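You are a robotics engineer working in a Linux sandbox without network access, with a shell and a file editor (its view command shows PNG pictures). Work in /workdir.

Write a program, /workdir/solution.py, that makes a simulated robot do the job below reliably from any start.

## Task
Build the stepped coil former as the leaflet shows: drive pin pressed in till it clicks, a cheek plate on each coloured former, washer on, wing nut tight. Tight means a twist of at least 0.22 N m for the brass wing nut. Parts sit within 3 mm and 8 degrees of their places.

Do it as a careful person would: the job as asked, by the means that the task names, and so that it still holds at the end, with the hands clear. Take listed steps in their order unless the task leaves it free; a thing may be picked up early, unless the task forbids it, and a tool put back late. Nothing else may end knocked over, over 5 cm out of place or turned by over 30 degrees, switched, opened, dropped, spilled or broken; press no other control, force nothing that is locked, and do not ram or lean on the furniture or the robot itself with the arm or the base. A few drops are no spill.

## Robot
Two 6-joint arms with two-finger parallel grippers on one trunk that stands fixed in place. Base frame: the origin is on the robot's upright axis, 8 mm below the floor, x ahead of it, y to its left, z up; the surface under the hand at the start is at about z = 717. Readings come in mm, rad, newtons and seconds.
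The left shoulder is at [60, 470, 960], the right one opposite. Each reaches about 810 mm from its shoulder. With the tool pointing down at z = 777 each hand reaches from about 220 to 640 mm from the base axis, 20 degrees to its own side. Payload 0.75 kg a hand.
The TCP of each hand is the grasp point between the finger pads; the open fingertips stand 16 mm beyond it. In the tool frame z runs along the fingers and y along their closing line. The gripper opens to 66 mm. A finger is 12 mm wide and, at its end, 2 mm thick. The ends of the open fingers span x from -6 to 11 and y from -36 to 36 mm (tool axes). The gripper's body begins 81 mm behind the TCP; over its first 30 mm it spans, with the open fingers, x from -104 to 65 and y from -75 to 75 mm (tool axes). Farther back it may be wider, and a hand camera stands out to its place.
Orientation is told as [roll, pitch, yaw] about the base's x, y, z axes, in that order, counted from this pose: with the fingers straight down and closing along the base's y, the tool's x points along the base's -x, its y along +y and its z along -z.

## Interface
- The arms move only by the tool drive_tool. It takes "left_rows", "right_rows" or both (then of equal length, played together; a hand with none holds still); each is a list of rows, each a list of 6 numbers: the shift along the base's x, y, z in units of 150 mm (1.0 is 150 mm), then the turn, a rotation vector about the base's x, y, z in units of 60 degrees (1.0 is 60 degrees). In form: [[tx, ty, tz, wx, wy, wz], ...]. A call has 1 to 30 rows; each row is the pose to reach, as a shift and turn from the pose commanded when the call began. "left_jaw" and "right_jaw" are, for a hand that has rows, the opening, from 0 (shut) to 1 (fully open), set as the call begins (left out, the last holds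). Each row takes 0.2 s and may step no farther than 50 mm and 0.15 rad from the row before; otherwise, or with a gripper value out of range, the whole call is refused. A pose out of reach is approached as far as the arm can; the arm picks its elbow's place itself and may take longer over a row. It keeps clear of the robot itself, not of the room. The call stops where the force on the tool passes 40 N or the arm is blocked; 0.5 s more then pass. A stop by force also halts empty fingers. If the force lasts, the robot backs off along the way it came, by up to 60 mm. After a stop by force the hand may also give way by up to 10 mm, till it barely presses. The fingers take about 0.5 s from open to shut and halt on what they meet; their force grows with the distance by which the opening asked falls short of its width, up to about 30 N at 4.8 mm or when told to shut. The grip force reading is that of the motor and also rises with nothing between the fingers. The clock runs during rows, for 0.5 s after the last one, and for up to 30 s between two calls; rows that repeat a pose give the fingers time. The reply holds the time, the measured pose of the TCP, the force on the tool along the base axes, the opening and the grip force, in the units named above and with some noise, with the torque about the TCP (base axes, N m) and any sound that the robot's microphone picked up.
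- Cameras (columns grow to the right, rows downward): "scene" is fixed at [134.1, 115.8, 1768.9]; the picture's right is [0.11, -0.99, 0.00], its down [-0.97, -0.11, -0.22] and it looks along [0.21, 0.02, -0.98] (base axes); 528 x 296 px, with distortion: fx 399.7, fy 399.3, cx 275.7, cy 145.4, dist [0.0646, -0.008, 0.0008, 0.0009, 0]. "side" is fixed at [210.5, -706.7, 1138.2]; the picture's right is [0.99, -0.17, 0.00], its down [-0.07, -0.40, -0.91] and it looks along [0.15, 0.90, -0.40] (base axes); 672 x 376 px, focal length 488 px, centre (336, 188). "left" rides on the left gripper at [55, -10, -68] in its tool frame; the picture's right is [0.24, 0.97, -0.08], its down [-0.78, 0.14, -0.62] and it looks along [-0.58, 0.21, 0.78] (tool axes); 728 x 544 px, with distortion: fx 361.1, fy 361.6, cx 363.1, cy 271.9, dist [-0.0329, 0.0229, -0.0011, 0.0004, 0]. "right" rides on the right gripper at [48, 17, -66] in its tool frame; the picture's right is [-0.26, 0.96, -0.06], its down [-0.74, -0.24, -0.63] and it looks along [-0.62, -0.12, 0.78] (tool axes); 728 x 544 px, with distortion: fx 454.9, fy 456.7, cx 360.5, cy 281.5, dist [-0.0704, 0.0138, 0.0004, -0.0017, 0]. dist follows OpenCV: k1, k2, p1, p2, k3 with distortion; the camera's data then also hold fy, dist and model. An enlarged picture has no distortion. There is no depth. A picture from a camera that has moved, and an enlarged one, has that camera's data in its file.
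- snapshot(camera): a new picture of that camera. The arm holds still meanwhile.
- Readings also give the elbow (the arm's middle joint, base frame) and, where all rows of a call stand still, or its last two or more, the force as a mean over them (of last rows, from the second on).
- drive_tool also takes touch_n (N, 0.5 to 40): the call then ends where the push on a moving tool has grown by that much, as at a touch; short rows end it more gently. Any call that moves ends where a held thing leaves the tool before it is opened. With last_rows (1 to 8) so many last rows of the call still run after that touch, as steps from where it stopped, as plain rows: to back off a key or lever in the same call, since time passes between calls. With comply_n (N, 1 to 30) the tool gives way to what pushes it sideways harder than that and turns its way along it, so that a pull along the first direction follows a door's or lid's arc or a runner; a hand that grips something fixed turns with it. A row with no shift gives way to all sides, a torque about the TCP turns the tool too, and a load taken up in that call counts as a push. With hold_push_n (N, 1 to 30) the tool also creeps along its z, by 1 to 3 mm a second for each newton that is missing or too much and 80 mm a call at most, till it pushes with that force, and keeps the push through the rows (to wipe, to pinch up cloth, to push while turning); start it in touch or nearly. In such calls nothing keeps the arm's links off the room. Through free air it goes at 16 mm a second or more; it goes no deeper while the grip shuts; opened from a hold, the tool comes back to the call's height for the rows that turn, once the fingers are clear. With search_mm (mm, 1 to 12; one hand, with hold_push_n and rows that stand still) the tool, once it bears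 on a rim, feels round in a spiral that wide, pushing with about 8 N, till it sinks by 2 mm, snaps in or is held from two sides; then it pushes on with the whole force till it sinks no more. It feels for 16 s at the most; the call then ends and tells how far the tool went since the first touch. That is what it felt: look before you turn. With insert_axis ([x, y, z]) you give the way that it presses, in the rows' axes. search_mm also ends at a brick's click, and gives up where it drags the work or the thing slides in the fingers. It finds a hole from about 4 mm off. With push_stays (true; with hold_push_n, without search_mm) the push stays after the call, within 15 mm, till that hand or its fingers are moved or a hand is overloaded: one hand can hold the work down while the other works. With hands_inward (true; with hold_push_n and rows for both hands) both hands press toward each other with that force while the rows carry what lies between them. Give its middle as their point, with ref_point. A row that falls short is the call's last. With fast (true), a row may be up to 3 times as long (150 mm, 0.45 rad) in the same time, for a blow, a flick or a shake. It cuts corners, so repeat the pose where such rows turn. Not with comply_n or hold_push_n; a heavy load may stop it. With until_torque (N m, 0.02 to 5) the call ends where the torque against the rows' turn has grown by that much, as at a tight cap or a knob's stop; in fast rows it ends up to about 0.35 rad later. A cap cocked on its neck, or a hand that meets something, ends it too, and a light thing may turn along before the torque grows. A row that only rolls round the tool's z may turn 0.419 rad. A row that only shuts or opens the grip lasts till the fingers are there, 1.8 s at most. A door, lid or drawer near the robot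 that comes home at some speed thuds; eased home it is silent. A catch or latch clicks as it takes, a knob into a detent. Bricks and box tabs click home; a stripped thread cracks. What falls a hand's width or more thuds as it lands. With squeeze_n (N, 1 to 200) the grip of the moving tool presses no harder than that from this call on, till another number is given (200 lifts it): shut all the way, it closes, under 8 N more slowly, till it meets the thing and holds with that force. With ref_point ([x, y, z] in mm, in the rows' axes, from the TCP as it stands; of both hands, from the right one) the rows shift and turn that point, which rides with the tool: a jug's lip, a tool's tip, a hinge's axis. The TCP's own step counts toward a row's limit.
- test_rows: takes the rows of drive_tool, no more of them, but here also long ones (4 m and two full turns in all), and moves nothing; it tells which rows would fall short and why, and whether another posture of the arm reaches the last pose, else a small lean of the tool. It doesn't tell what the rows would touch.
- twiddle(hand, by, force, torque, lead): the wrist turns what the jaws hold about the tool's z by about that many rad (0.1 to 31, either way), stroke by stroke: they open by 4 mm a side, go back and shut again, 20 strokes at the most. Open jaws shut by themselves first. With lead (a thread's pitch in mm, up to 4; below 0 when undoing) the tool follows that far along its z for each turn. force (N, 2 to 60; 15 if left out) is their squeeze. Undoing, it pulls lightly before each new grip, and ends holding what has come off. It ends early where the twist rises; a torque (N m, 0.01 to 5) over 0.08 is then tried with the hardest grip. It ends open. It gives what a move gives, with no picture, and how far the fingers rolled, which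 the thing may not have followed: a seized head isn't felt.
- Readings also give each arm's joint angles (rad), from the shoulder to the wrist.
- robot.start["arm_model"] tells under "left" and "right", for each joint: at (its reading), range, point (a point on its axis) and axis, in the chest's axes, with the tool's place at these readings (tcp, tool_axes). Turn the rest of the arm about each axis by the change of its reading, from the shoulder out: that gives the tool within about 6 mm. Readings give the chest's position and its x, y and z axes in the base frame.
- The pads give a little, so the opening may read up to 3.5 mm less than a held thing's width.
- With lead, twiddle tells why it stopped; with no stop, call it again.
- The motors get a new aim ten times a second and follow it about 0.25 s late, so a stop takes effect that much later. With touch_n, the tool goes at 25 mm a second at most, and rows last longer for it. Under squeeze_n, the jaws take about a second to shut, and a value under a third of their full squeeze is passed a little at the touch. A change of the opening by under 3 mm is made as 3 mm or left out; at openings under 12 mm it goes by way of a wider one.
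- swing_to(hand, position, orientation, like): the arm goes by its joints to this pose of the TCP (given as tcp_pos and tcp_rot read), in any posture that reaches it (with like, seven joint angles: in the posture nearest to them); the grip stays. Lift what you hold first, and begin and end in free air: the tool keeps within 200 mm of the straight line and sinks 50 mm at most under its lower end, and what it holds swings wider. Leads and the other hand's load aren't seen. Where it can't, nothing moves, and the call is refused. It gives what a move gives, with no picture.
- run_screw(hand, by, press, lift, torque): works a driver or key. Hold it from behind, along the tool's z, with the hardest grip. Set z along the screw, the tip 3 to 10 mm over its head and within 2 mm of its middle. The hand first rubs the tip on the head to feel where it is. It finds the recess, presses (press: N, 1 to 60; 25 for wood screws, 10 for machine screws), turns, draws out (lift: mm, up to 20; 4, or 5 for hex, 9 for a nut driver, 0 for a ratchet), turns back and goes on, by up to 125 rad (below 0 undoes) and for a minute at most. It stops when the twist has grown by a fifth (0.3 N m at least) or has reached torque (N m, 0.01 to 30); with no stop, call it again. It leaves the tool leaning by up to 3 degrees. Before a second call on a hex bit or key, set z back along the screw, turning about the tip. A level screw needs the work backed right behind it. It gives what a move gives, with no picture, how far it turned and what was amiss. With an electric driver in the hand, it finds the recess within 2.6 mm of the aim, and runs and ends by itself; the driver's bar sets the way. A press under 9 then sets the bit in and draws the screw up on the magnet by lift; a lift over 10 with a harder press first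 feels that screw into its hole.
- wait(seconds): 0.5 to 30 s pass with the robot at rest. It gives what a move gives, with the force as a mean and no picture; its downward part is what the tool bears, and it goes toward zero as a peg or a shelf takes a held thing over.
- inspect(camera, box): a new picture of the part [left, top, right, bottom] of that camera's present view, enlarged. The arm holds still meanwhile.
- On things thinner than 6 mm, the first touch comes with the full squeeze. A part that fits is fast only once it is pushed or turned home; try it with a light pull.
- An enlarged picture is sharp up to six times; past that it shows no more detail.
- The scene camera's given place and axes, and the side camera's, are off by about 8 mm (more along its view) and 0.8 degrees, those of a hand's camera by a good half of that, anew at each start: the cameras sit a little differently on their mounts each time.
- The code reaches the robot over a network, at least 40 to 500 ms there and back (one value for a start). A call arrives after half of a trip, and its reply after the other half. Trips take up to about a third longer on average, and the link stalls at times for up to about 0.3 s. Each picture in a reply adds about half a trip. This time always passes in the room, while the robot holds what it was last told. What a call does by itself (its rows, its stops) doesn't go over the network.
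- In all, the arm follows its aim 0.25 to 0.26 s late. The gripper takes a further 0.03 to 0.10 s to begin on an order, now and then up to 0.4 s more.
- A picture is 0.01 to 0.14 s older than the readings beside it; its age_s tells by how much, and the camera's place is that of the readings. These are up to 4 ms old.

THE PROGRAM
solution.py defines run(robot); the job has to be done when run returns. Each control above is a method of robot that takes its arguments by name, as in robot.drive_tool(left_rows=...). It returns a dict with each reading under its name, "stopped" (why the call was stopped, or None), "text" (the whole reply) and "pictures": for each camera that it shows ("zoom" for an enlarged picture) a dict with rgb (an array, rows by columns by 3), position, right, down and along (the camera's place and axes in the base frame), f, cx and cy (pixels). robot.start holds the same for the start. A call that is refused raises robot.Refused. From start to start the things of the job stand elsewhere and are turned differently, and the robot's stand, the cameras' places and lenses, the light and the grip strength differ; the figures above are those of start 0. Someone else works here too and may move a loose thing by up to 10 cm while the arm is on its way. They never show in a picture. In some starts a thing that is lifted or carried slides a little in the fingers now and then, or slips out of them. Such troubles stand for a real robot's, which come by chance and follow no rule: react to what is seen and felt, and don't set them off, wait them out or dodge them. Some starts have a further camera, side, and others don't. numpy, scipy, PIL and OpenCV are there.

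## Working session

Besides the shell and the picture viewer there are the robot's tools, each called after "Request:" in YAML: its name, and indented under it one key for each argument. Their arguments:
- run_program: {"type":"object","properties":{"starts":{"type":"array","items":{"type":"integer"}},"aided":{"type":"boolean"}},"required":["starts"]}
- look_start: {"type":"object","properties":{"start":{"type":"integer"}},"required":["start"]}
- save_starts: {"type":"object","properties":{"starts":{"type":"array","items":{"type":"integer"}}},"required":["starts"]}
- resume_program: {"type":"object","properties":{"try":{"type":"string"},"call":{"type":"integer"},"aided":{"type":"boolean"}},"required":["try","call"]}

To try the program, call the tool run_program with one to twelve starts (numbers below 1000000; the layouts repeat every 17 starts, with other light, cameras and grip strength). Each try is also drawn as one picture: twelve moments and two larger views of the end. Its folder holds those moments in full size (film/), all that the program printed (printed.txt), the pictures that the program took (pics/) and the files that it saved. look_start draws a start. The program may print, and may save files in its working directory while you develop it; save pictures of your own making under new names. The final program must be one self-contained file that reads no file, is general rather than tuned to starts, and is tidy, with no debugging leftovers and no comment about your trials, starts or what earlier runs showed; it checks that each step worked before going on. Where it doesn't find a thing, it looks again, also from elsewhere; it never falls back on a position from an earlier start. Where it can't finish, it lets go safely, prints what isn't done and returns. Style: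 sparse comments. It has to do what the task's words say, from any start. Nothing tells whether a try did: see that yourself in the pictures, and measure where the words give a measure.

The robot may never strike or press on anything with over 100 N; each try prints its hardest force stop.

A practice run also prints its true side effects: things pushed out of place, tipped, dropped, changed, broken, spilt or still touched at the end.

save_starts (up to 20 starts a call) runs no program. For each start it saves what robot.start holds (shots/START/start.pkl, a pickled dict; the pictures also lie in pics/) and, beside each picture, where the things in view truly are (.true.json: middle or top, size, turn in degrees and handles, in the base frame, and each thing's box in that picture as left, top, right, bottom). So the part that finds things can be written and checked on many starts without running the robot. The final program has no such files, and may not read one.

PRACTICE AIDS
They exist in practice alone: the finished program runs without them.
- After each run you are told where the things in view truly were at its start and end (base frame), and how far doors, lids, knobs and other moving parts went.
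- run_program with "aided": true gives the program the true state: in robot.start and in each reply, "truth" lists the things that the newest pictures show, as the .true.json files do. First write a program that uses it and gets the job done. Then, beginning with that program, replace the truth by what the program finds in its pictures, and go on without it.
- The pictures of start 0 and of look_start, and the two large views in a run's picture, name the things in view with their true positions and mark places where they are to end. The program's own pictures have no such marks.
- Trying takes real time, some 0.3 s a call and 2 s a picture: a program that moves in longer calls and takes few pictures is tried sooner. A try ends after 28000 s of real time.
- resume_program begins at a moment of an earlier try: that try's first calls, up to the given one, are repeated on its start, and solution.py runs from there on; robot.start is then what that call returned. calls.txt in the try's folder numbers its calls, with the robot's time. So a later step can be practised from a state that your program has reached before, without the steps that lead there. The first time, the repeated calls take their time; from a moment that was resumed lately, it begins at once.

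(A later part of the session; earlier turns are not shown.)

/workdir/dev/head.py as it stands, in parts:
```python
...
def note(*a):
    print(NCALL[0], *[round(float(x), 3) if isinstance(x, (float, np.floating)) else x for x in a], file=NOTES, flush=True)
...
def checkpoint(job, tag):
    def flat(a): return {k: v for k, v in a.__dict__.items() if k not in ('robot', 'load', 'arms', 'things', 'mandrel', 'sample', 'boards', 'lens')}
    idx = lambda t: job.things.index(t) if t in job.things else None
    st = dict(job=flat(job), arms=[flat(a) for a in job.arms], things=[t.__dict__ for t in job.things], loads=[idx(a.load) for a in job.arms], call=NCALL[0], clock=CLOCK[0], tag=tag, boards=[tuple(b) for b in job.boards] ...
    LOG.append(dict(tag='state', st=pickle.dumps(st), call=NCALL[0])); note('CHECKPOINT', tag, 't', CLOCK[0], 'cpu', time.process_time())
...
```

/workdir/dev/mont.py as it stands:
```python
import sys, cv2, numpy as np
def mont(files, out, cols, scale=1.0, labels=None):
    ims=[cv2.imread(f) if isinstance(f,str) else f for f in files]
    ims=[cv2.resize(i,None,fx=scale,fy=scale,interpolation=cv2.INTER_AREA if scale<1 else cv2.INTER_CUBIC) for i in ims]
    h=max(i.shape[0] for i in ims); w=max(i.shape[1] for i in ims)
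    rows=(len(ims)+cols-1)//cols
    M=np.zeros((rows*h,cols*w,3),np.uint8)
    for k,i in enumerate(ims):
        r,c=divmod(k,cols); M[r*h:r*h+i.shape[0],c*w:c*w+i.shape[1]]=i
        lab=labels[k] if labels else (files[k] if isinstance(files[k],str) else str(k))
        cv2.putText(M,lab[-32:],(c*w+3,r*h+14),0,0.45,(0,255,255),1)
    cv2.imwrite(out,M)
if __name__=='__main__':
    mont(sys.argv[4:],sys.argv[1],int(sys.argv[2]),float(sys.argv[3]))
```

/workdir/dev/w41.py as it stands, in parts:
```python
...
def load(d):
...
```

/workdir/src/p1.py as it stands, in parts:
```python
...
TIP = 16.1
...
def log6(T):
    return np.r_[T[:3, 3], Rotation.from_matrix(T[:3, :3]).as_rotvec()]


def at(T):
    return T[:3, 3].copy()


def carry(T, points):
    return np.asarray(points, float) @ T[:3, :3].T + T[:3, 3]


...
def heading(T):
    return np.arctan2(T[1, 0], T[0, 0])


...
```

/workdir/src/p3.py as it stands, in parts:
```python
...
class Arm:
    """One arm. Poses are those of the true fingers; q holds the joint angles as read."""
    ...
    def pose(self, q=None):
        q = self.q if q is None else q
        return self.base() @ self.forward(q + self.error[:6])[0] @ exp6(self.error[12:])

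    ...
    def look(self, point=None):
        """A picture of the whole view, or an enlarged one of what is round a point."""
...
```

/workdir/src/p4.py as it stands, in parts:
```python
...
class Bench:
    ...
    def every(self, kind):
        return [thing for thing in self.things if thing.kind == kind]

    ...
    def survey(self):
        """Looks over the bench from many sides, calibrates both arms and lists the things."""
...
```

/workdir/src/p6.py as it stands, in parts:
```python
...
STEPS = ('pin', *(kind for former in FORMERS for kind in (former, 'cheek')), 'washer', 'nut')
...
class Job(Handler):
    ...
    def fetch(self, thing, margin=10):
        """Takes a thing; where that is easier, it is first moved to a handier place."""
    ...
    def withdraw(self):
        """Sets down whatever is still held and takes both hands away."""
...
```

```bash
cd /workdir && P=runs/066_start85/pics; python3 dev/mont.py v/s85_a.png 4 0.6 $P/{580,582,589,593,601,608,610,640,642,826,835,839}_zoom.png && python3 - <<'E'
import glob,os,json
L={int(l.split()[0]):l.split() for l in open('runs/066_start85/calls.txt')}
for n in sorted(L):
    p=f'runs/066_start85/pics/{n:03d}_zoom.png'
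ps=sorted((int(os.path.basename(p).split('_')[0]),p) for p in glob.glob('runs/066_start85/pics/*_zoom.json'))
ins=[l for l in L.values() if l[3]=='inspect']
for l,(n,p) in zip(ins,ps):
    if n>=570: print(l[0],l[1],n,[round(x) for x in json.load(open(p))['position']], end=' | ')
E
```

```text
524 1186.9 574 [327, 172, 956] | 529 1199.6 580 [204, 476, 894] | 531 1202.4 582 [204, 474, 851] | 538 1212.9 589 [220, 476, 859] | 542 1225.2 593 [256, 78, 1021] | 544 1229.2 595 [235, 128, 1024] | 546 1233.2 597 [256, 174, 1026] | 548 1242.9 599 [231, 220, 1026] | 550 1246.9 601 [209, 171, 1022] | 552 1250.9 603 [231, 124, 1023] | 556 1262.8 608 [263, 202, 886] | 558 1265.6 610 [263, 200, 846] | 573 1294.6 625 [256, 78, 1021] | 575 1298.6 627 [236, 127, 1025] | 577 1302.7 629 [256, 175, 1026] | 579 1313.5 631 [225, 237, 1026] | 581 1317.5 633 [208, 189, 1021] | 583 1321.5 635 [228, 140, 1023] | 587 1333.2 640 [263, 202, 886] | 589 1336.0 642 [264, 200, 846] | 603 1363.6 656 [255, 79, 1021] | 605 1367.6 658 [235, 126, 1025] | 607 1371.8 660 [255, 176, 1026] | 609 1382.5 662 [224, 237, 1026] | 611 1386.6 664 [206, 190, 1020] | 613 1390.5 666 [228, 141, 1023] | 617 1401.7 671 [264, 202, 885] | 619 1404.5 673 [262, 201, 845] | 634 1434.0 688 [255, 78, 1021] | 636 1438.0 690 [235, 127, 1025] | 638 1442.2 692 [256, 176, 1025] | 640 1452.6 694 [224, 238, 1027] | 642 1456.7 696 [206, 190, 1021] | 644 1460.7 698 [227, 143, 1022] | 648 1472.4 702 [262, 204, 887] | 650 1475.2 704 [264, 201, 845] | 664 1503.2 719 [255, 79, 1022] | 666 1507.2 721 [235, 126, 1025] | 668 1511.5 723 [255, 175, 1026] | 670 1522.0 725 [225, 238, 1026] | 672 1526.0 727 [206, 190, 1021] | 674 1530.1 729 [228, 141, 1023] | 678 1540.9 733 [262, 202, 884] | 680 1543.7 735 [263, 200, 846] | 693 1570.2 749 [255, 78, 1020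] | 695 1574.2 751 [235, 127, 1025] | 697 1578.4 753 [256, 174, 1026] | 699 1588.0 755 [223, 240, 1025] | 701 1592.1 757 [205, 191, 1021] | 703 1596.1 759 [227, 142, 1024] | 707 1607.7 763 [261, 203, 886] | 709 1610.5 765 [263, 199, 846] | 725 1640.6 782 [257, 78, 1022] | 727 1644.6 784 [235, 127, 1025] | 729 1648.8 786 [256, 175, 1025] | 731 1659.6 788 [224, 240, 1026] | 733 1663.6 790 [206, 190, 1020] | 735 1667.7 792 [226, 143, 1023] | 739 1679.5 796 [262, 202, 886] | 741 1682.3 798 [263, 200, 846] | 752 1706.3 809 [256, 79, 1020] | 754 1710.4 811 [235, 127, 1025] | 756 1714.4 813 [256, 175, 1026] | 758 1722.9 816 [224, 238, 1026] | 760 1726.9 818 [205, 190, 1021] | 762 1730.9 820 [226, 141, 1023] | 766 1740.8 824 [262, 203, 886] | 768 1743.6 826 [263, 200, 846] | 777 1756.1 835 [260, 206, 865] | 781 1763.8 839 [242, 72, 950] | 783 1767.2 841 [311, 111, 941] | 792 1785.6 850 [311, 112, 962] | 798 1799.7 856 [327, -60, 888] | 800 1802.6 858 [327, -61, 843] | 810 1822.6 869 [291, 5, 843] | 821 1851.0 880 [292, -25, 878] | 825 1859.4 884 [254, 78, 1021] | 827 1863.4 886 [236, 127, 1024] | 829 1867.6 888 [255, 174, 1026] | 831 1877.8 890 [295, 47, 1025] | 833 1881.9 892 [237, 56, 1022] | 835 1885.9 894 [254, 7, 1022] | 841 1901.7 900 [326, -64, 887] | 843 1904.5 902 [324, -63, 843] | 855 1927.0 915 [292, 7, 844] | 866 1953.8 926 [292, -23, 880] | 868 1956.7 928 [293, -23, 835] | 877 1969.9 937 [292, -23, 844] | 882 1984.9 942 [336, 154, 936] | 884 1987.1 944 [326, 170, 933] | 894 2010.6 954 [327, 171, 952] | 899 2022.9 960 [311, 484, 884] | 901 2025.7 962 [310, 484, 840] | 910 2038.7 971 [312, 484, 851] | 915 2053.6 976 [345, 140, 934] | 917 2056.0 978 [327, 170, 928] | 927 2073.3 988 [328, 171, 947] | 933 2088.8 994 [205, 287, 881] | 935 2091.6 996 [204, 286, 840] | 944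 2104.7 1005 [206, 283, 855] | 948 2115.4 1009 [266, 114, 937] | 950 2117.6 1011 [260, 131, 932] | 962 2138.0 1024 [259, 131, 952] | 968 2152.7 1030 [243, -134, 904] | 970 2155.5 1032 [244, -134, 861] | 983 2190.1 1045 [258, 176, 1023] | 985 2194.3 1047 [235, 124, 1024] | 987 2198.3 1049 [256, 78, 1023] | 991 2224.2 1053 [229, -171, 1038] | 993 2228.2 1055 [209, -144, 1037] | 995 2232.2 1057 [216, -111, 1036] | 1003 2261.5 1066 [246, -138, 903] | 1005 2264.3 1068 [245, -136, 860] | 1017 2299.4 1080 [258, 176, 1023] | 1019 2303.4 1082 [234, 127, 1024] | 1021 2307.5 1084 [256, 77, 1023] | 1025 2330.2 1088 [230, -174, 1039] | 1027 2334.4 1090 [210, -145, 1038] | 1029 2338.4 1092 [217, -114, 1039] | 1037 2361.0 1100 [246, -140, 902] | 1039 2363.8 1102 [247, -139, 862] | 1052 2401.4 1116 [257, 176, 1023] | 1054 2405.4 1118 [236, 126, 1024] | 1056 2409.4 1120 [256, 77, 1023] | 1060 2432.2 1124 [230, -176, 1038] | 1062 2436.2 1126 [213, -148, 1037] | 1064 2440.2 1128 [218, -115, 1038] | 1072 2462.6 1136 [248, -142, 904] | 1074 2465.4 1138 [249, -141, 861] | 1086 2500.7 1151 [257, 176, 1023] | 1088 2504.7 1153 [235, 126, 1024] | 1090 2508.8 1155 [255, 78, 1022] | 1094 2532.6 1159 [232, -178, 1038] | 1096 2536.6 1161 [214, -149, 1037] | 1098 2540.6 1163 [221, -118, 1039] | 1106 2566.9 1171 [250, -146, 904] | 1108 2569.6 1173 [251, -143, 860] | 1120 2605.1 1185 [258, 176, 1023] | 1122 2609.3 1187 [235, 126, 1023] | 1124 2613.3 1189 [256, 77, 1023] | 1128 2636.9 1194 [234, -179, 1038] | 1130 2641.0 1196 [215, -151, 1038] | 1132 2645.0 1198 [223, -119, 1038] | 1140 2672.1 1206 [251, -146, 903] | 1142 2674.9 1208 [252, -145, 861] | 1155 2711.9 1221 [258, 175, 1023] | 1157 2715.8 1223 [234, 125, 1023] | 1159 2719.8 1225 [255, 78, 1023] | 1163 2746.0 1229 [235, -179, 1041] | 1165 2750.0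 1231 [217, -153, 1037] | 1167 2754.0 1233 [225, -120, 1038] | 1174 2782.8 1241 [249, -199, 887] | 1176 2785.6 1243 [249, -201, 843] | 1188 2814.1 1255 [292, 7, 842] | 1198 2840.7 1265 [291, -25, 877] | 1200 2843.5 1267 [291, -22, 834] | 1208 2856.2 1275 [291, -21, 841] | 1212 2868.2 1279 [257, 111, 933] | 1214 2872.8 1281 [256, 145, 928] | 1218 2880.6 1285 [258, 146, 917] | 1225 2892.7 1292 [254, 150, 942] | 1233 2906.5 1300 [357, 123, 924] | 1242 2925.1 1310 [356, 122, 924] | 1249 2941.4 1317 [355, 122, 921] | 1258 2959.8 1326 [356, 121, 923] | 1268 2979.4 1336 [357, 124, 921] | 1278 2999.2 1346 [356, 120, 922] | 1289 3020.1 1357 [356, 121, 921] | 1296 3036.1 1364 [357, 124, 919] | 1304 3053.7 1372 [354, 121, 918] | 1329 3098.5 1398 [354, 130, 918] | 1351 3136.2 1420 [313, 176, 917] | 
```

View /workdir/v/s85_a.png

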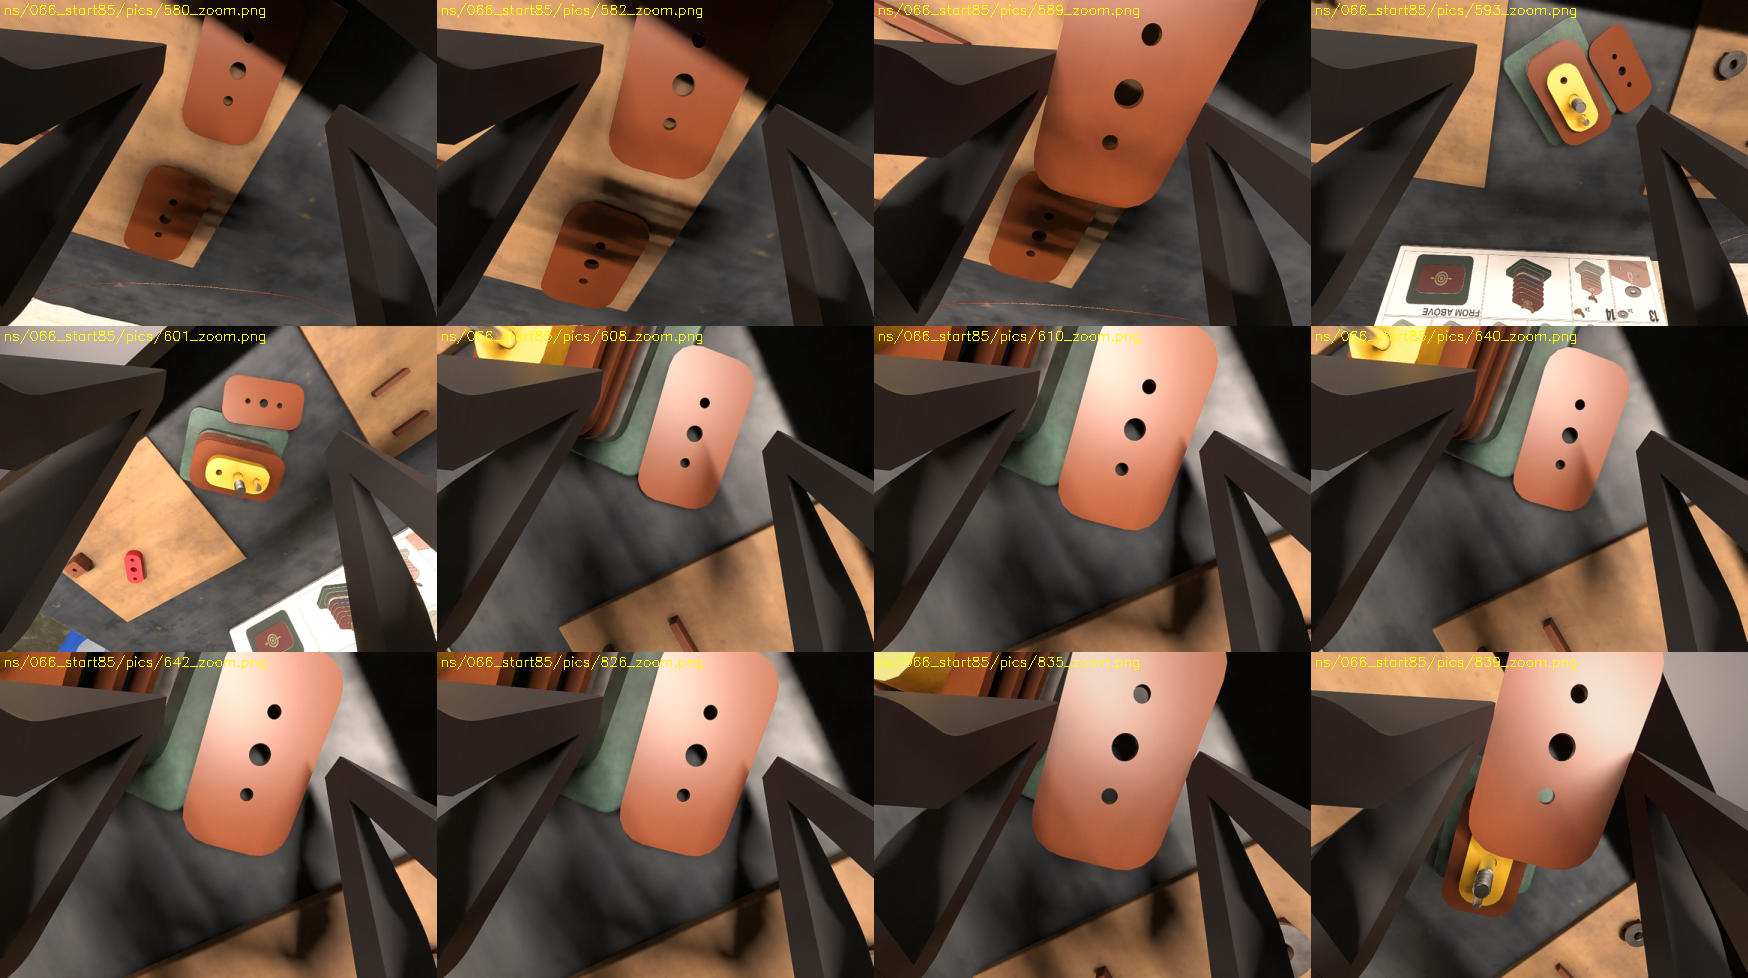

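```bash
cd /workdir && P=runs/066_start85/pics; python3 dev/mont.py v/s85_b.png 4 0.6 $P/{1030,1032,1066,1068,1136,1138,1206,1208,1231,1241,1243,1420}_zoom.png; sed -n '556,575p;587,604p;968,984p' runs/066_start85/calls.txt
```

```text
556 1262.8 s inspect
557 1265.3 s drive_tool
558 1265.6 s inspect
559 1267.5 s drive_tool
560 1269.0 s drive_tool
561 1270.2 s drive_tool
562 1271.9 s drive_tool
563 1273.5 s drive_tool
564 1274.8 s drive_tool
565 1276.1 s drive_tool
566 1277.2 s drive_tool
567 1278.8 s drive_tool
568 1280.7 s drive_tool
569 1282.1 s drive_tool
570 1288.5 s drive_tool
571 1289.8 s drive_tool
572 1294.2 s drive_tool
573 1294.6 s inspect
574 1298.3 s drive_tool
575 1298.6 s inspect
587 1333.2 s inspect
588 1335.7 s drive_tool
589 1336.0 s inspect
590 1337.6 s drive_tool
591 1339.0 s drive_tool
592 1340.7 s drive_tool
593 1342.4 s drive_tool
594 1343.6 s drive_tool
595 1344.9 s drive_tool
596 1346.0 s drive_tool
597 1347.6 s drive_tool
598 1349.5 s drive_tool
599 1351.1 s drive_tool
600 1357.5 s drive_tool
601 1358.7 s drive_tool
602 1363.2 s drive_tool
603 1363.6 s inspect
604 1367.2 s drive_tool
968 2152.7 s inspect
969 2155.2 s drive_tool
970 2155.5 s inspect
971 2157.4 s drive_tool
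972 2158.8 s drive_tool
973 2160.1 s drive_tool
974 2162.1 s drive_tool
975 2165.6 s drive_tool
976 2167.2 s drive_tool
977 2168.7 s drive_tool
978 2170.3 s drive_tool
979 2176.6 s drive_tool
980 2178.1 s drive_tool
981 2183.5 s drive_tool
982 2189.8 s drive_tool
983 2190.1 s inspect
984 2194.0 s drive_tool
```

View /workdir/v/s85_b.png

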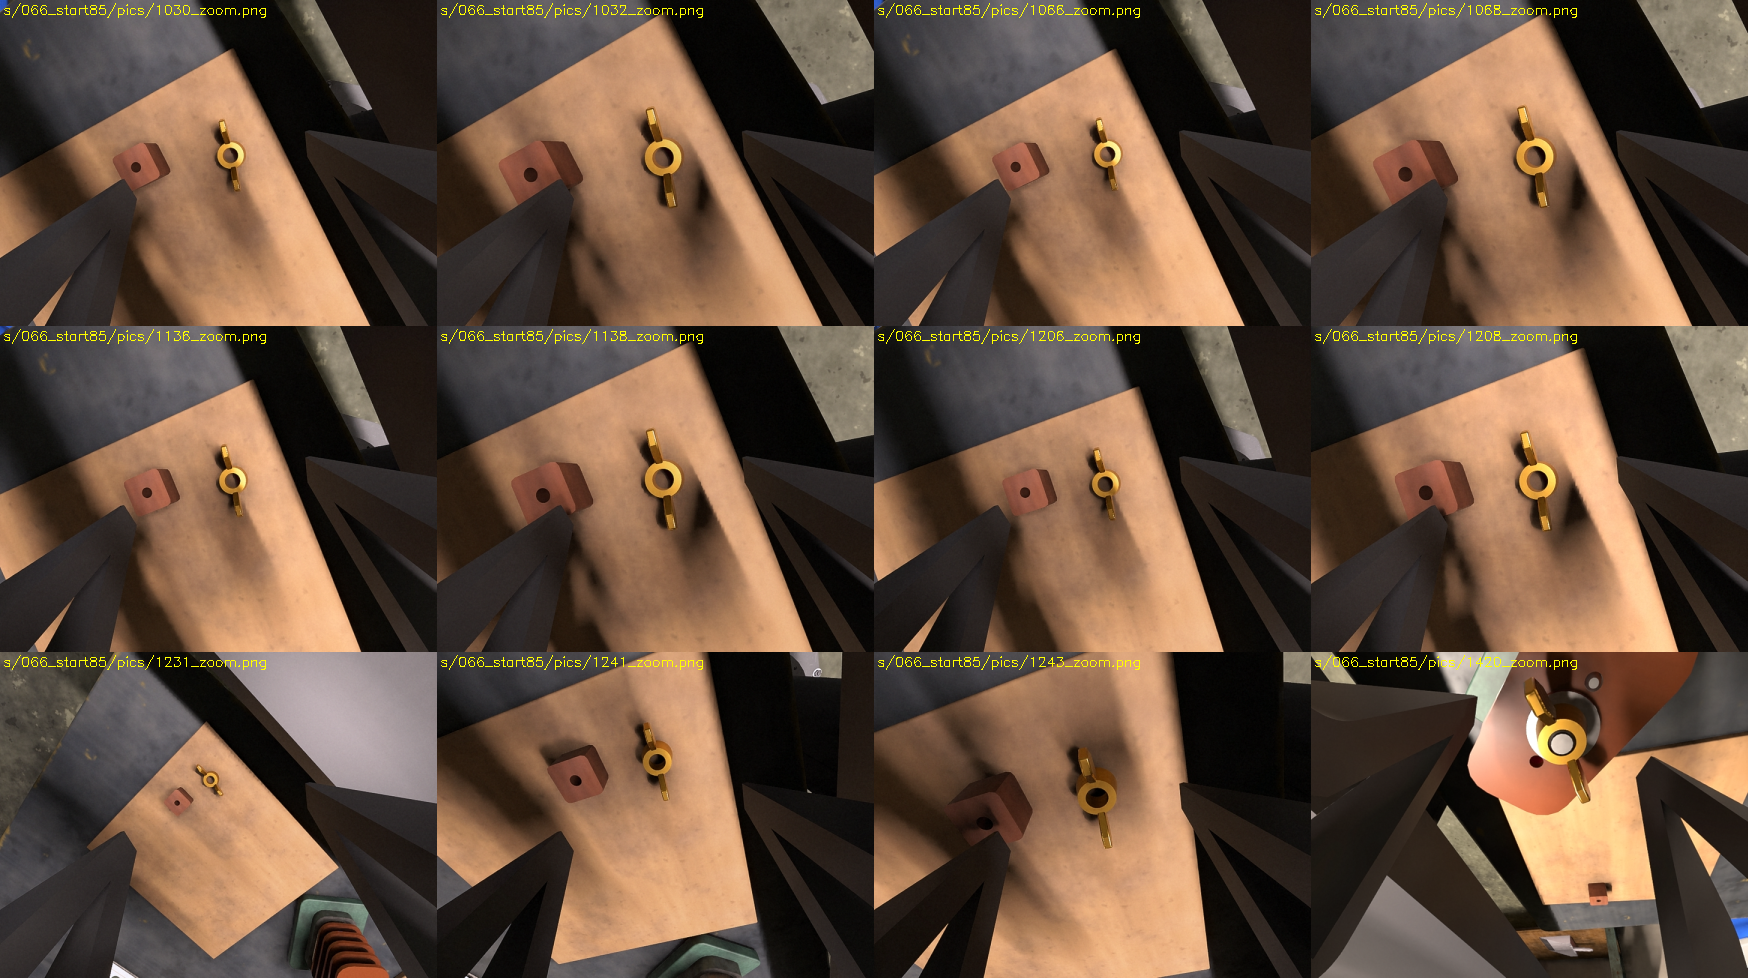

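```bash
cd /workdir; ls -ld --time-style=full-iso runs/06[2-6]_* | awk '{print $6,$7,$9}' | cut -c1-19,30- | sort; nproc; uptime; python3 - <<'E'
import glob,os,json
for d in sorted(glob.glob('runs/066_*')):
    L=[l.split() for l in open(d+'/calls.txt')]
    ins=[l for l in L if l[3]=='inspect']
    ps=sorted((int(os.path.basename(p).split('_')[0]),p) for p in glob.glob(d+'/pics/*_zoom.json'))
    groups=[];cur=[]
    for l,(n,p) in zip(ins,ps):
        j=json.load(open(p))
        if j['position'][2]>990 and j['f']<700: cur.append((n,float(l[1])))
        else:
            if len(cur)>1: groups.append(cur)
            cur=[]
    print(d,[(g[0][0],round(g[0][1]),len(g)) for g in groups if g[0][0]>55])
E
```

```text
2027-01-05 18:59:45 runs/062_start80
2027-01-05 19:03:40 runs/062_start81
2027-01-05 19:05:28 runs/062_start78
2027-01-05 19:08:33 runs/062_start83
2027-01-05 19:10:11 runs/062_start77
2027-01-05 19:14:19 runs/062_start82
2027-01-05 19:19:38 runs/062_start79
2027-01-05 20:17:28 runs/063_start91
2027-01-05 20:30:28 runs/063_start88
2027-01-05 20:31:10 runs/063_start97
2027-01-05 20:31:55 runs/063_start95
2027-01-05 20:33:49 runs/063_start93
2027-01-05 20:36:24 runs/063_start84
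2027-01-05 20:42:59 runs/063_start99
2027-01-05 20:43:46 runs/063_start96
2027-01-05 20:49:07 runs/063_start89
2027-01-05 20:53:16 runs/063_start137
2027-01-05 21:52:48 runs/064_start91
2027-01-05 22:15:41 runs/065_start91
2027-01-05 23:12:44 runs/066_start71
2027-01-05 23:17:18 runs/066_start73
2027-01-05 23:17:18 runs/066_start98
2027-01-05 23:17:33 runs/066_start92
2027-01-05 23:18:22 runs/066_start90
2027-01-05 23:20:19 runs/066_start87
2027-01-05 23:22:08 runs/066_start74
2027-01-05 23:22:13 runs/066_start94
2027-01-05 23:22:46 runs/066_start76
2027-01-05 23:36:06 runs/066_start85
2
 05:24:20 up 1 day, 11:05,  0 users,  load average: 0.00, 0.00, 0.00
runs/066_start71 [(95, 214, 3)]
runs/066_start73 [(65, 145, 3), (109, 262, 3), (136, 320, 3), (627, 1158, 6)]
runs/066_start74 [(63, 139, 9), (92, 186, 6)]
runs/066_start76 [(434, 860, 6)]
runs/066_start85 [(89, 205, 3), (401, 823, 6), (593, 1225, 6), (625, 1295, 6), (656, 1364, 6), (688, 1434, 6), (719, 1503, 6), (749, 1570, 6), (782, 1641, 6), (809, 1706, 6), (884, 1859, 6), (1045, 2190, 6), (1080, 2299, 6), (1116, 2401, 6), (1151, 2501, 6), (1185, 2605, 6), (1221, 2712, 6)]
runs/066_start87 [(94, 224, 3), (658, 1338, 6)]
runs/066_start90 [(63, 142, 3), (104, 256, 3), (136, 326, 3)]
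runs/066_start92 [(59, 110, 2), (99, 232, 3)]
runs/066_start94 []
runs/066_start98 [(91, 203, 3), (576, 1059, 6)]
```

```bash
cd /workdir && python3 - <<'E'
import glob,os,sys
sys.path.insert(0,'dev')
from mont import mont
cases=[(73,627),(74,92),(76,434),(85,401),(85,884),(87,658),(98,576)]
files=[];labs=[]
for s,n in cases:
    ps=sorted((int(os.path.basename(p).split('_')[0]),p) for p in glob.glob(f'runs/066_start{s}/pics/*_zoom.png'))
    k=[a for a,_ in ps].index(n)
    for j in (k-2,k-1,k+4,k+6,k+7):
        files.append(ps[j][1]);labs.append(f'{s}: {ps[j][0]}')
mont(files,'v/recov.png',5,0.48,labs)
E
```

```text
(no output)
```

View /workdir/v/recov.png

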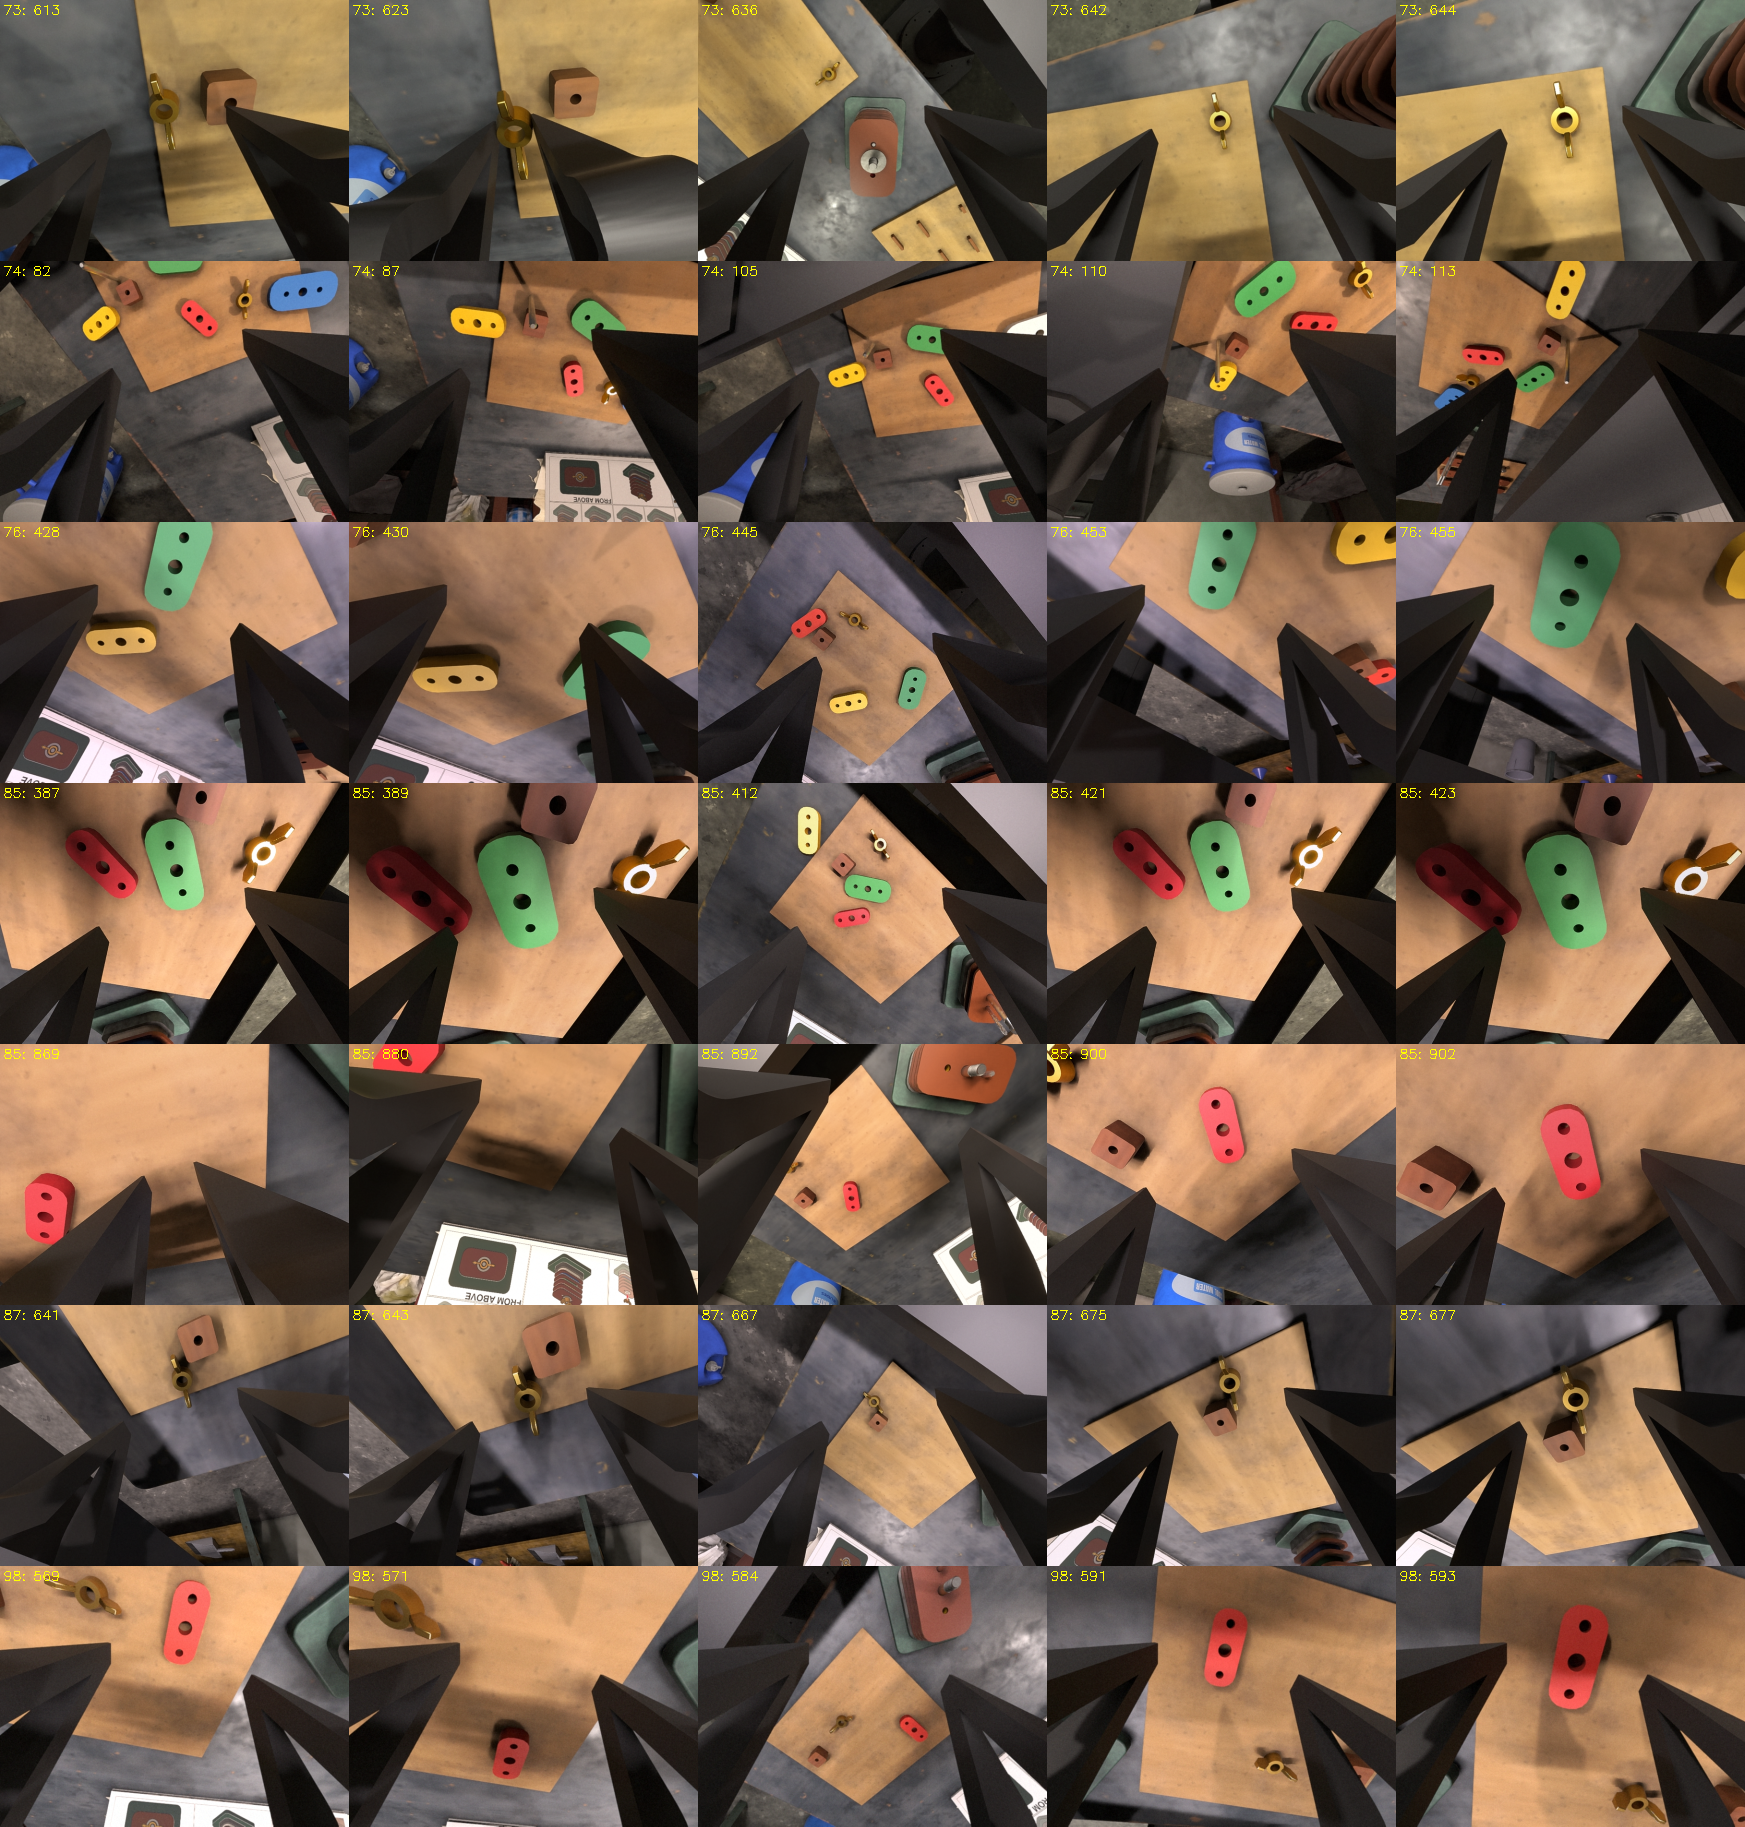

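```bash
cd /workdir && cat dev/build.py; echo ------; cat dev/head.py; echo ------; cat dev/full.py; echo -----; cat dev/e20.py; ls src; cat dev/lint.py | head -40
```

```text
import sys,glob,re
src=''.join(open(f).read() for f in sorted(glob.glob('/workdir/src/p[1-9].py')))
if sys.argv[1]=='final':
    src=''.join(l for l in src.splitlines(True) if '#DEV' not in l)
else:
    src+=open('/workdir/dev/head.py').read()+open(f'/workdir/dev/{sys.argv[1]}.py').read()
    if len(sys.argv)>2: open('/workdir/resume.txt','w').write(' '.join(sys.argv[2:]))
open('/workdir/solution.py','w').write(src); compile(src,'s','exec'); print(len(src.splitlines()),'lines')
------


import pickle, os, sys, time, traceback
np.set_printoptions(precision=2, suppress=True, linewidth=220)
LOG = []; NCALL = [0]; NOTES = open('notes.txt', 'w'); CLOCK = [0]
def note(*a):
    print(NCALL[0], *[round(float(x), 3) if isinstance(x, (float, np.floating)) else x for x in a], file=NOTES, flush=True)
def log(tag, **k):
    if 'reply' in k: k['reply'] = {a: b for a, b in k['reply'].items() if a not in ('pictures', 'truth')}
    LOG.append(dict(tag=tag, call=NCALL[0], **k))
def show(tag, pic, items):
    im = pic.rgb[..., ::-1].astype(np.uint8).copy()
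    for M, T in items:
        C = inv(pic.cam) @ T; L, _ = visible(pic, M, C)
        if len(L):
            for u in project(pic, L, C)[1]: cv2.circle(im, tuple(int(v) for v in np.round(u * 16)), 18, (255, 0, 255), -1, cv2.LINE_AA, 4)
    LOG.append(dict(tag='show', name=tag, call=NCALL[0], jpg=cv2.imencode('.jpg', im, [1, 80])[1], cam=pic.cam, clear=cv2.imencode('.png', pic.clear)[1], poses=[T for _, T in items]))
class Spy:
    def __init__(self, robot): self._r = robot; self.start = robot.start; self.Refused = robot.Refused
    def __getattr__(self, name):
        f = getattr(self._r, name)
        def call(**k):
            NCALL[0] += 1; r = f(**k); CLOCK[0] = r.get('clock', CLOCK[0])
            if r.get('stopped'): note('STOPPED', r['stopped'])
            for key in r:
                if 'sound' in key or 'hear' in key: note('SOUND', r[key])
            return r
        return call
def checkpoint(job, tag):
    def flat(a): return {k: v for k, v in a.__dict__.items() if k not in ('robot', 'load', 'arms', 'things', 'mandrel', 'sample', 'boards', 'lens')}
    idx = lambda t: job.things.index(t) if t in job.things else None
    st = dict(job=flat(job), arms=[flat(a) for a in job.arms], things=[t.__dict__ for t in job.things], loads=[idx(a.load) for a in job.arms], call=NCALL[0], clock=CLOCK[0], tag=tag, boards=[tuple(b) for b in job.boards], lens=[dict(a.lens.__dict__, rgb=None, light=None) if tag == 'survey' else None for a in job.arms])
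    LOG.append(dict(tag='state', st=pickle.dumps(st), call=NCALL[0])); note('CHECKPOINT', tag, 't', CLOCK[0], 'cpu', time.process_time())
def restore(robot, cls):
    run_, call = open('/workdir/resume.txt').read().split()
    st = pickle.loads([e for e in pickle.load(open(f'/workdir/runs/{run_}/log.pkl', 'rb')) if e['tag'] == 'state' and e['call'] == int(call)][-1]['st'])
    job = cls.__new__(cls); job.__dict__.update(st['job']); job.robot = robot; NCALL[0] = st['call']
    job.things = [Thing.__new__(Thing) for _ in st['things']]; job.arms = [Arm.__new__(Arm) for _ in st['arms']]
    for t, d in zip(job.things, st['things']): t.form = d['kind']; t.__dict__.update(d)
    for a, d, k in zip(job.arms, st['arms'], st['loads']): a.moves_here = 0; a.heard = ''; a.__dict__.update(d); a.robot = robot; a.load = None if k is None else job.things[k]; q = a.q; a.read(robot.start); a.lead = a.lead + q - a.q
    job.boards = [Board(*b) for b in st['boards']]
    for a, d in zip(job.arms, pickle.loads([e for e in pickle.load(open(f'/workdir/runs/{run_}/log.pkl', 'rb')) if e['tag'] == 'state'][0]['st'])['lens']): a.lens = Picture.__new__(Picture); a.lens.__dict__.update(d)
    return job
def run(robot):
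    robot = Spy(robot)
    try:
        main(restore(robot, Job) if robot.start.get('clock', 1) > 0 else Job(robot))
    except Exception:
        note(traceback.format_exc()); print(traceback.format_exc()[-600:])
    finally:
        note('END t', CLOCK[0], 'cpu', time.process_time()); pickle.dump(LOG, open('log.pkl', 'wb'))
------
def main(j):
    try:
        if not j.things: j.survey(); checkpoint(j, 'survey')
        j.build(); note('DONE'); print('DONE')
    finally: j.withdraw()
-----
def main(j):
    for a in j.arms: a.lead = np.zeros(6)
    try:
        t = j.every('yellow')[0]; t.known = False; j.mandrel.known = False
        j.persist(t, 3); note('DONE'); print('DONE')
    finally: j.withdraw()
p1.py
p2.py
p3.py
p4.py
p5.py
p6.py
import ast,re,builtins
s=open('/workdir/solution.py').read(); t=ast.parse(s)
for fn in ast.walk(t):
    if isinstance(fn,ast.FunctionDef):
        st={n.id for n in ast.walk(fn) if isinstance(n,ast.Name) and isinstance(n.ctx,ast.Store)}|{a.arg for a in fn.args.args}
        ld={n.id for n in ast.walk(fn) if isinstance(n,ast.Name) and isinstance(n.ctx,ast.Load)}
        u=st-ld-{'_','self'}
        if u: print('unused local',fn.name,u)
        if len(re.findall(r'\b'+fn.name+r'\b',s))<2 and fn.name!='run': print('unused fn',fn.name)
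for n in t.body:
    names=[]
    if isinstance(n,ast.Assign): names=[x.id for x in ast.walk(n) if isinstance(x,ast.Name) and isinstance(x.ctx,ast.Store)]
    if isinstance(n,(ast.Import,ast.ImportFrom)): names=[a.asname or a.name for a in n.names]
    for k in names:
        if len(re.findall(r'\b'+k+r'\b',s))<2: print('unused global',k)
sa={n.attr for n in ast.walk(t) if isinstance(n,ast.Attribute) and isinstance(n.ctx,ast.Store)}
la={n.attr for n in ast.walk(t) if isinstance(n,ast.Attribute) and isinstance(n.ctx,ast.Load)}
print('unread attrs',sa-la)
defd={n.id for n in ast.walk(t) if isinstance(n,ast.Name) and isinstance(n.ctx,ast.Store)}|{n.arg for n in ast.walk(t) if isinstance(n,ast.arg)}|{n.name for n in ast.walk(t) if isinstance(n,(ast.FunctionDef,ast.ClassDef,ast.ExceptHandler))}|{a.asname or a.name for a in ast.walk(t) if isinstance(a,ast.alias)}
print('undefined',{n.id for n in ast.walk(t) if isinstance(n,ast.Name)}-defd-set(dir(builtins)))
print('dev attrs', [k for k in ('force','before') if k in la])
```

```bash
cd /workdir && grep -n '#DEV' src/*.py | cut -c1-260; cat > dev/e21.py <<'E'
def main(j):
    j.survey(); checkpoint(j, 'survey')
    note('table', j.table, 'scale', j.scale)
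    for a in j.arms: note(a.side, 'error', a.error * 1000, 'mount', log6(inv(a.given_mount) @ a.mount))
    for t in j.things: note(t.kind, t.known, at(t.pose), np.degrees(heading(t.pose)))
    send = Arm.send
    def spy(self, rows, opening=None, **o):
        r = send(self, rows, opening, **o); s = self.side
        note('  send', s, len(rows), opening, o, 'tip', carry(self.pose(), [0, 0, TIP]), 'w', self.width, 'F', r[s + '_force'], 'g', r[s + '_grasp_force'], r['stopped'])
        return r
    Arm.send = spy
    nut = j.every('nut')[0]
    j.stack = STEPS[:-1]
    try: j.fetch(nut)
    except Trouble as e: note('TROUBLE', e)
    j.stack = ()
    for a in j.arms: j.look(a)
    j.withdraw()
E
python3 dev/build.py e21
```

```text
src/p3.py:46:        self.force = np.array(reply[self.side + '_force'])  #DEV
src/p3.py:151:            log('drive', side=self.side, q0=start, aim=q, lead=lead, q=self.q, n=len(rows), reply=reply)  #DEV
src/p3.py:190:            note('   settle', miss)  #DEV
src/p3.py:242:        if 'fall short' in text: note('REFUSED', at(goal), text[text.index('fall short'):][:150])  #DEV
src/p4.py:143:        note('cal', len(sightings), self.scale)  #DEV
src/p4.py:193:        for pic in pics: show('survey', pic, [(self.shape(t.kind), t.pose) for t in self.things] + [(Shape(outline(*b[1:], 1, 0), []), b.pose) for b in self.boards])  #DEV
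src/p4.py:194:        note('table', self.table, [(t.kind, at(t.pose).round().tolist(), t.known) for t in self.things], [np.r_[at(b.pose), b[1:]] for b in self.boards])  #DEV
src/p4.py:300:        note('spot', best.form or kind, at(best.pose), sorted([round(float(f.quality), 2) for f in fits])[::-1][:6])  #DEV
src/p4.py:301:        show('spot ' + kind, pics[-1], [(self.shape(best.form or kind), best.pose)])  #DEV
src/p4.py:350:                note('FOUND', alike[-1].form, at(alike[-1].pose), lean(alike[-1].pose), alike[-1].quality)  #DEV
src/p4.py:355:        note('FOUND at last', best.form, at(best.pose), lean(best.pose), best.quality)  #DEV
src/p5.py:132:                    note('plan', thing.form, plan.cost, plan.arm.side, 'tilt', -np.arcsin(plan.grip[0, 2]), plan.opening, len(refused), margin)  #DEV
src/p5.py:143:        note('refresh', thing.kind, f.quality, f.shown, gap6(f.pose, thing.pose) * [1, 1, 1, 57, 57, 57])  #DEV
src/p5.py:144:        show(f'{thing.kind} {f.quality:.2f}', pics[-1], [(model, f.pose)])  #DEV
src/p5.py:163:            note('crowded', gap6(arm.pose(), above(9))[:3], arm.force)  #DEV
src/p5.py:167:        note('at grip', gap6(arm.pose(), above(0))[:3])  #DEV
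src/p5.py:170:        note('width', arm.width, plan.width)  #DEV
src/p5.py:208:        note('held', kind, best.quality, best.shown, log6(inv(hand @ arm.held) @ best.pose) * [1, 1, 1, 57, 57, 57], 'w', arm.width)  #DEV
src/p5.py:209:        for p in (pic, *more): show(f'held {best.quality:.2f}', p, [(model, best.pose)])  #DEV
src/p5.py:253:                note('place', _, at(T), heading(T))  #DEV
src/p5.py:275:        note('put', gap6(arm.pose() @ arm.held, place)[:3], arm.force, arm.width)  #DEV
src/p5.py:276:        if sweep: show('put', self.look(arm), [(self.shape('nut'), arm.pose() @ arm.held)])  #DEV
src/p6.py:44:            note('   touch', self.where(), self.arm.force)  #DEV
src/p6.py:54:        self.before = self.where()  #DEV
src/p6.py:56:        note('   offered', self.where(), self.arm.force)  #DEV
src/p6.py:83:            checkpoint(self, kind)  #DEV
src/p6.py:97:                note('TROUBLE', trouble)  #DEV
src/p6.py:181:            note('DRAG', at(move))  #DEV
src/p6.py:195:            note('drag', gap6(arm.pose(), start)[:3], lag, arm.force, arm.width)  #DEV
src/p6.py:217:        note('STAND', np.array(tilts(plan)))  #DEV
src/p6.py:298:        note('witness', f.quality, f.shown, gap6(f.pose, mandrel) * [1, 1, 1, 57, 57, 57], bearing(view) @ bearing(arm.pose() @ arm.mount))  #DEV
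src/p6.py:330:                    note('   push', force, course.where())  #DEV
src/p6.py:334:                note('SEEN pin', attempt, course.where())  #DEV
src/p6.py:337:            note('TRY pin', attempt, course.before, course.where(), arm.force)  #DEV
src/p6.py:352:            note('TRY', kind, attempt, course.before, course.where(), arm.force)  #DEV
src/p6.py:365:        note('home', thing.kind, course.where(), course.end)  #DEV
src/p6.py:379:            note('   down', goal, course.where(), arm.force)  #DEV
src/p6.py:391:            note('STIR', catches, course.where(), arm.force)  #DEV
src/p6.py:413:            note('pin top', f.quality, f.shown, at(inv(self.mandrel.pose) @ f.pose) - at(self.seat('pin')))  #DEV
src/p6.py:416:        for pic in pics: show('pin top', pic, [(self.shape('pin'), f.pose)])  #DEV
src/p6.py:432:            note('press', force, gap6(arm.pose(), hand(seat))[:3], arm.force)  #DEV
src/p6.py:451:            note('straight', gap6(arm.pose(), hand(seat))[:3], arm.width)  #DEV
src/p6.py:465:        note('NUT', f.quality, at(inv(self.mandrel.pose @ seat) @ f.pose), lean(f.pose) * 57, heading(inv(self.mandrel.pose) @ f.pose))  #DEV
src/p6.py:466:        show('nut', pic, [(self.shape('nut'), f.pose)])  #DEV
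src/p6.py:499:                note('stroke', start, arm.wrist(), arm.twist, gap6(arm.pose(), hand(0))[:3], arm.width)  #DEV
src/p6.py:505:                note('   twist', arm.wrist(), arm.twist, gap6(arm.pose(), hand(yaw_at(arm.wrist()), PAD_X))[:3], arm.width, arm.force)  #DEV
src/p6.py:509:                note('TIGHT', risen()[-5:])  #DEV
2026 lines
```

```bash
cd /workdir && cat >> dev/e21.py <<'E'
_run = run
def run(robot):
    _run(robot)
    raise RuntimeError('end of measurement; this build does not do the job')
E
python3 dev/build.py e21
```

```text
2030 lines
```

Request:
run_program:
  starts: [85]
  aided: true

```text
start 85: the program crashed; ended at 201 s after 72 calls; force stops 0; side effects: none; picture: runs/067_start85/film.png
truly, at the start (base frame, mm): mandrel foot middle [371.0, 133.0, 777.0], turned 21.0 degrees; white former middle [279.0, 23.0, 731.0], turned -151.0 degrees; brown cheek plate middle [357.0, 507.0, 737.0], turned 4.0 degrees; blue former middle [382.0, 17.0, 731.0], turned -143.0 degrees; brown cheek plate middle [364.0, 417.0, 737.0], turned 4.0 degrees; green former middle [308.0, -109.0, 731.0], turned -61.0 degrees; brown cheek plate middle [371.0, 326.0, 737.0], turned 4.0 degrees; yellow former middle [305.0, -230.0, 723.0], turned -146.0 degrees; brown cheek plate middle [228.0, 499.0, 737.0], turned 12.0 degrees; red former middle [362.0, -98.0, 731.0], turned 142.0 degrees; brown cheek plate middle [241.0, 407.0, 737.0], turned -176.0 degrees; wide washer middle [248.0, 317.0, 736.0], turned 92.0 degrees; drive pin middle [305.0, -175.0, 770.0], turned 123.0 degrees; brass wing nut middle [249.0, -136.0, 736.0], turned 75.0 degrees; former board middle [337.0, -76.0, 732.0], turned -92.0 degrees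; cheek board middle [303.0, 412.0, 726.0], turned -86.0 degrees
truly, at the end (base frame, mm): mandrel foot middle [371.0, 133.0, 777.0], turned 21.0 degrees; white former middle [279.0, 23.0, 731.0], turned -151.0 degrees; brown cheek plate middle [357.0, 507.0, 737.0], turned 4.0 degrees; blue former middle [382.0, 17.0, 731.0], turned -143.0 degrees; brown cheek plate middle [364.0, 417.0, 737.0], turned 4.0 degrees; green former middle [308.0, -109.0, 731.0], turned -61.0 degrees; brown cheek plate middle [371.0, 326.0, 737.0], turned 4.0 degrees; yellow former middle [305.0, -230.0, 723.0], turned -146.0 degrees; brown cheek plate middle [228.0, 499.0, 737.0], turned 12.0 degrees; red former middle [362.0, -98.0, 731.0], turned 142.0 degrees; brown cheek plate middle [241.0, 407.0, 737.0], turned -176.0 degrees; wide washer middle [248.0, 317.0, 736.0], turned 92.0 degrees; drive pin middle [305.0, -175.0, 770.0], turned 123.0 degrees; brass wing nut middle [250.0, -138.0, 736.0], turned 75.0 degrees; cheek board middle [303.0, 412.0, 726.0], turned -86.0 degrees; copper wire middle [563.0, 565.0, 726.0]
Traceback (most recent call last):
  File "solution.py", line 2030, in run
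    raise RuntimeError('end of measurement; this build does not do the job')
RuntimeError: end of measurement; this build does not do the job
```

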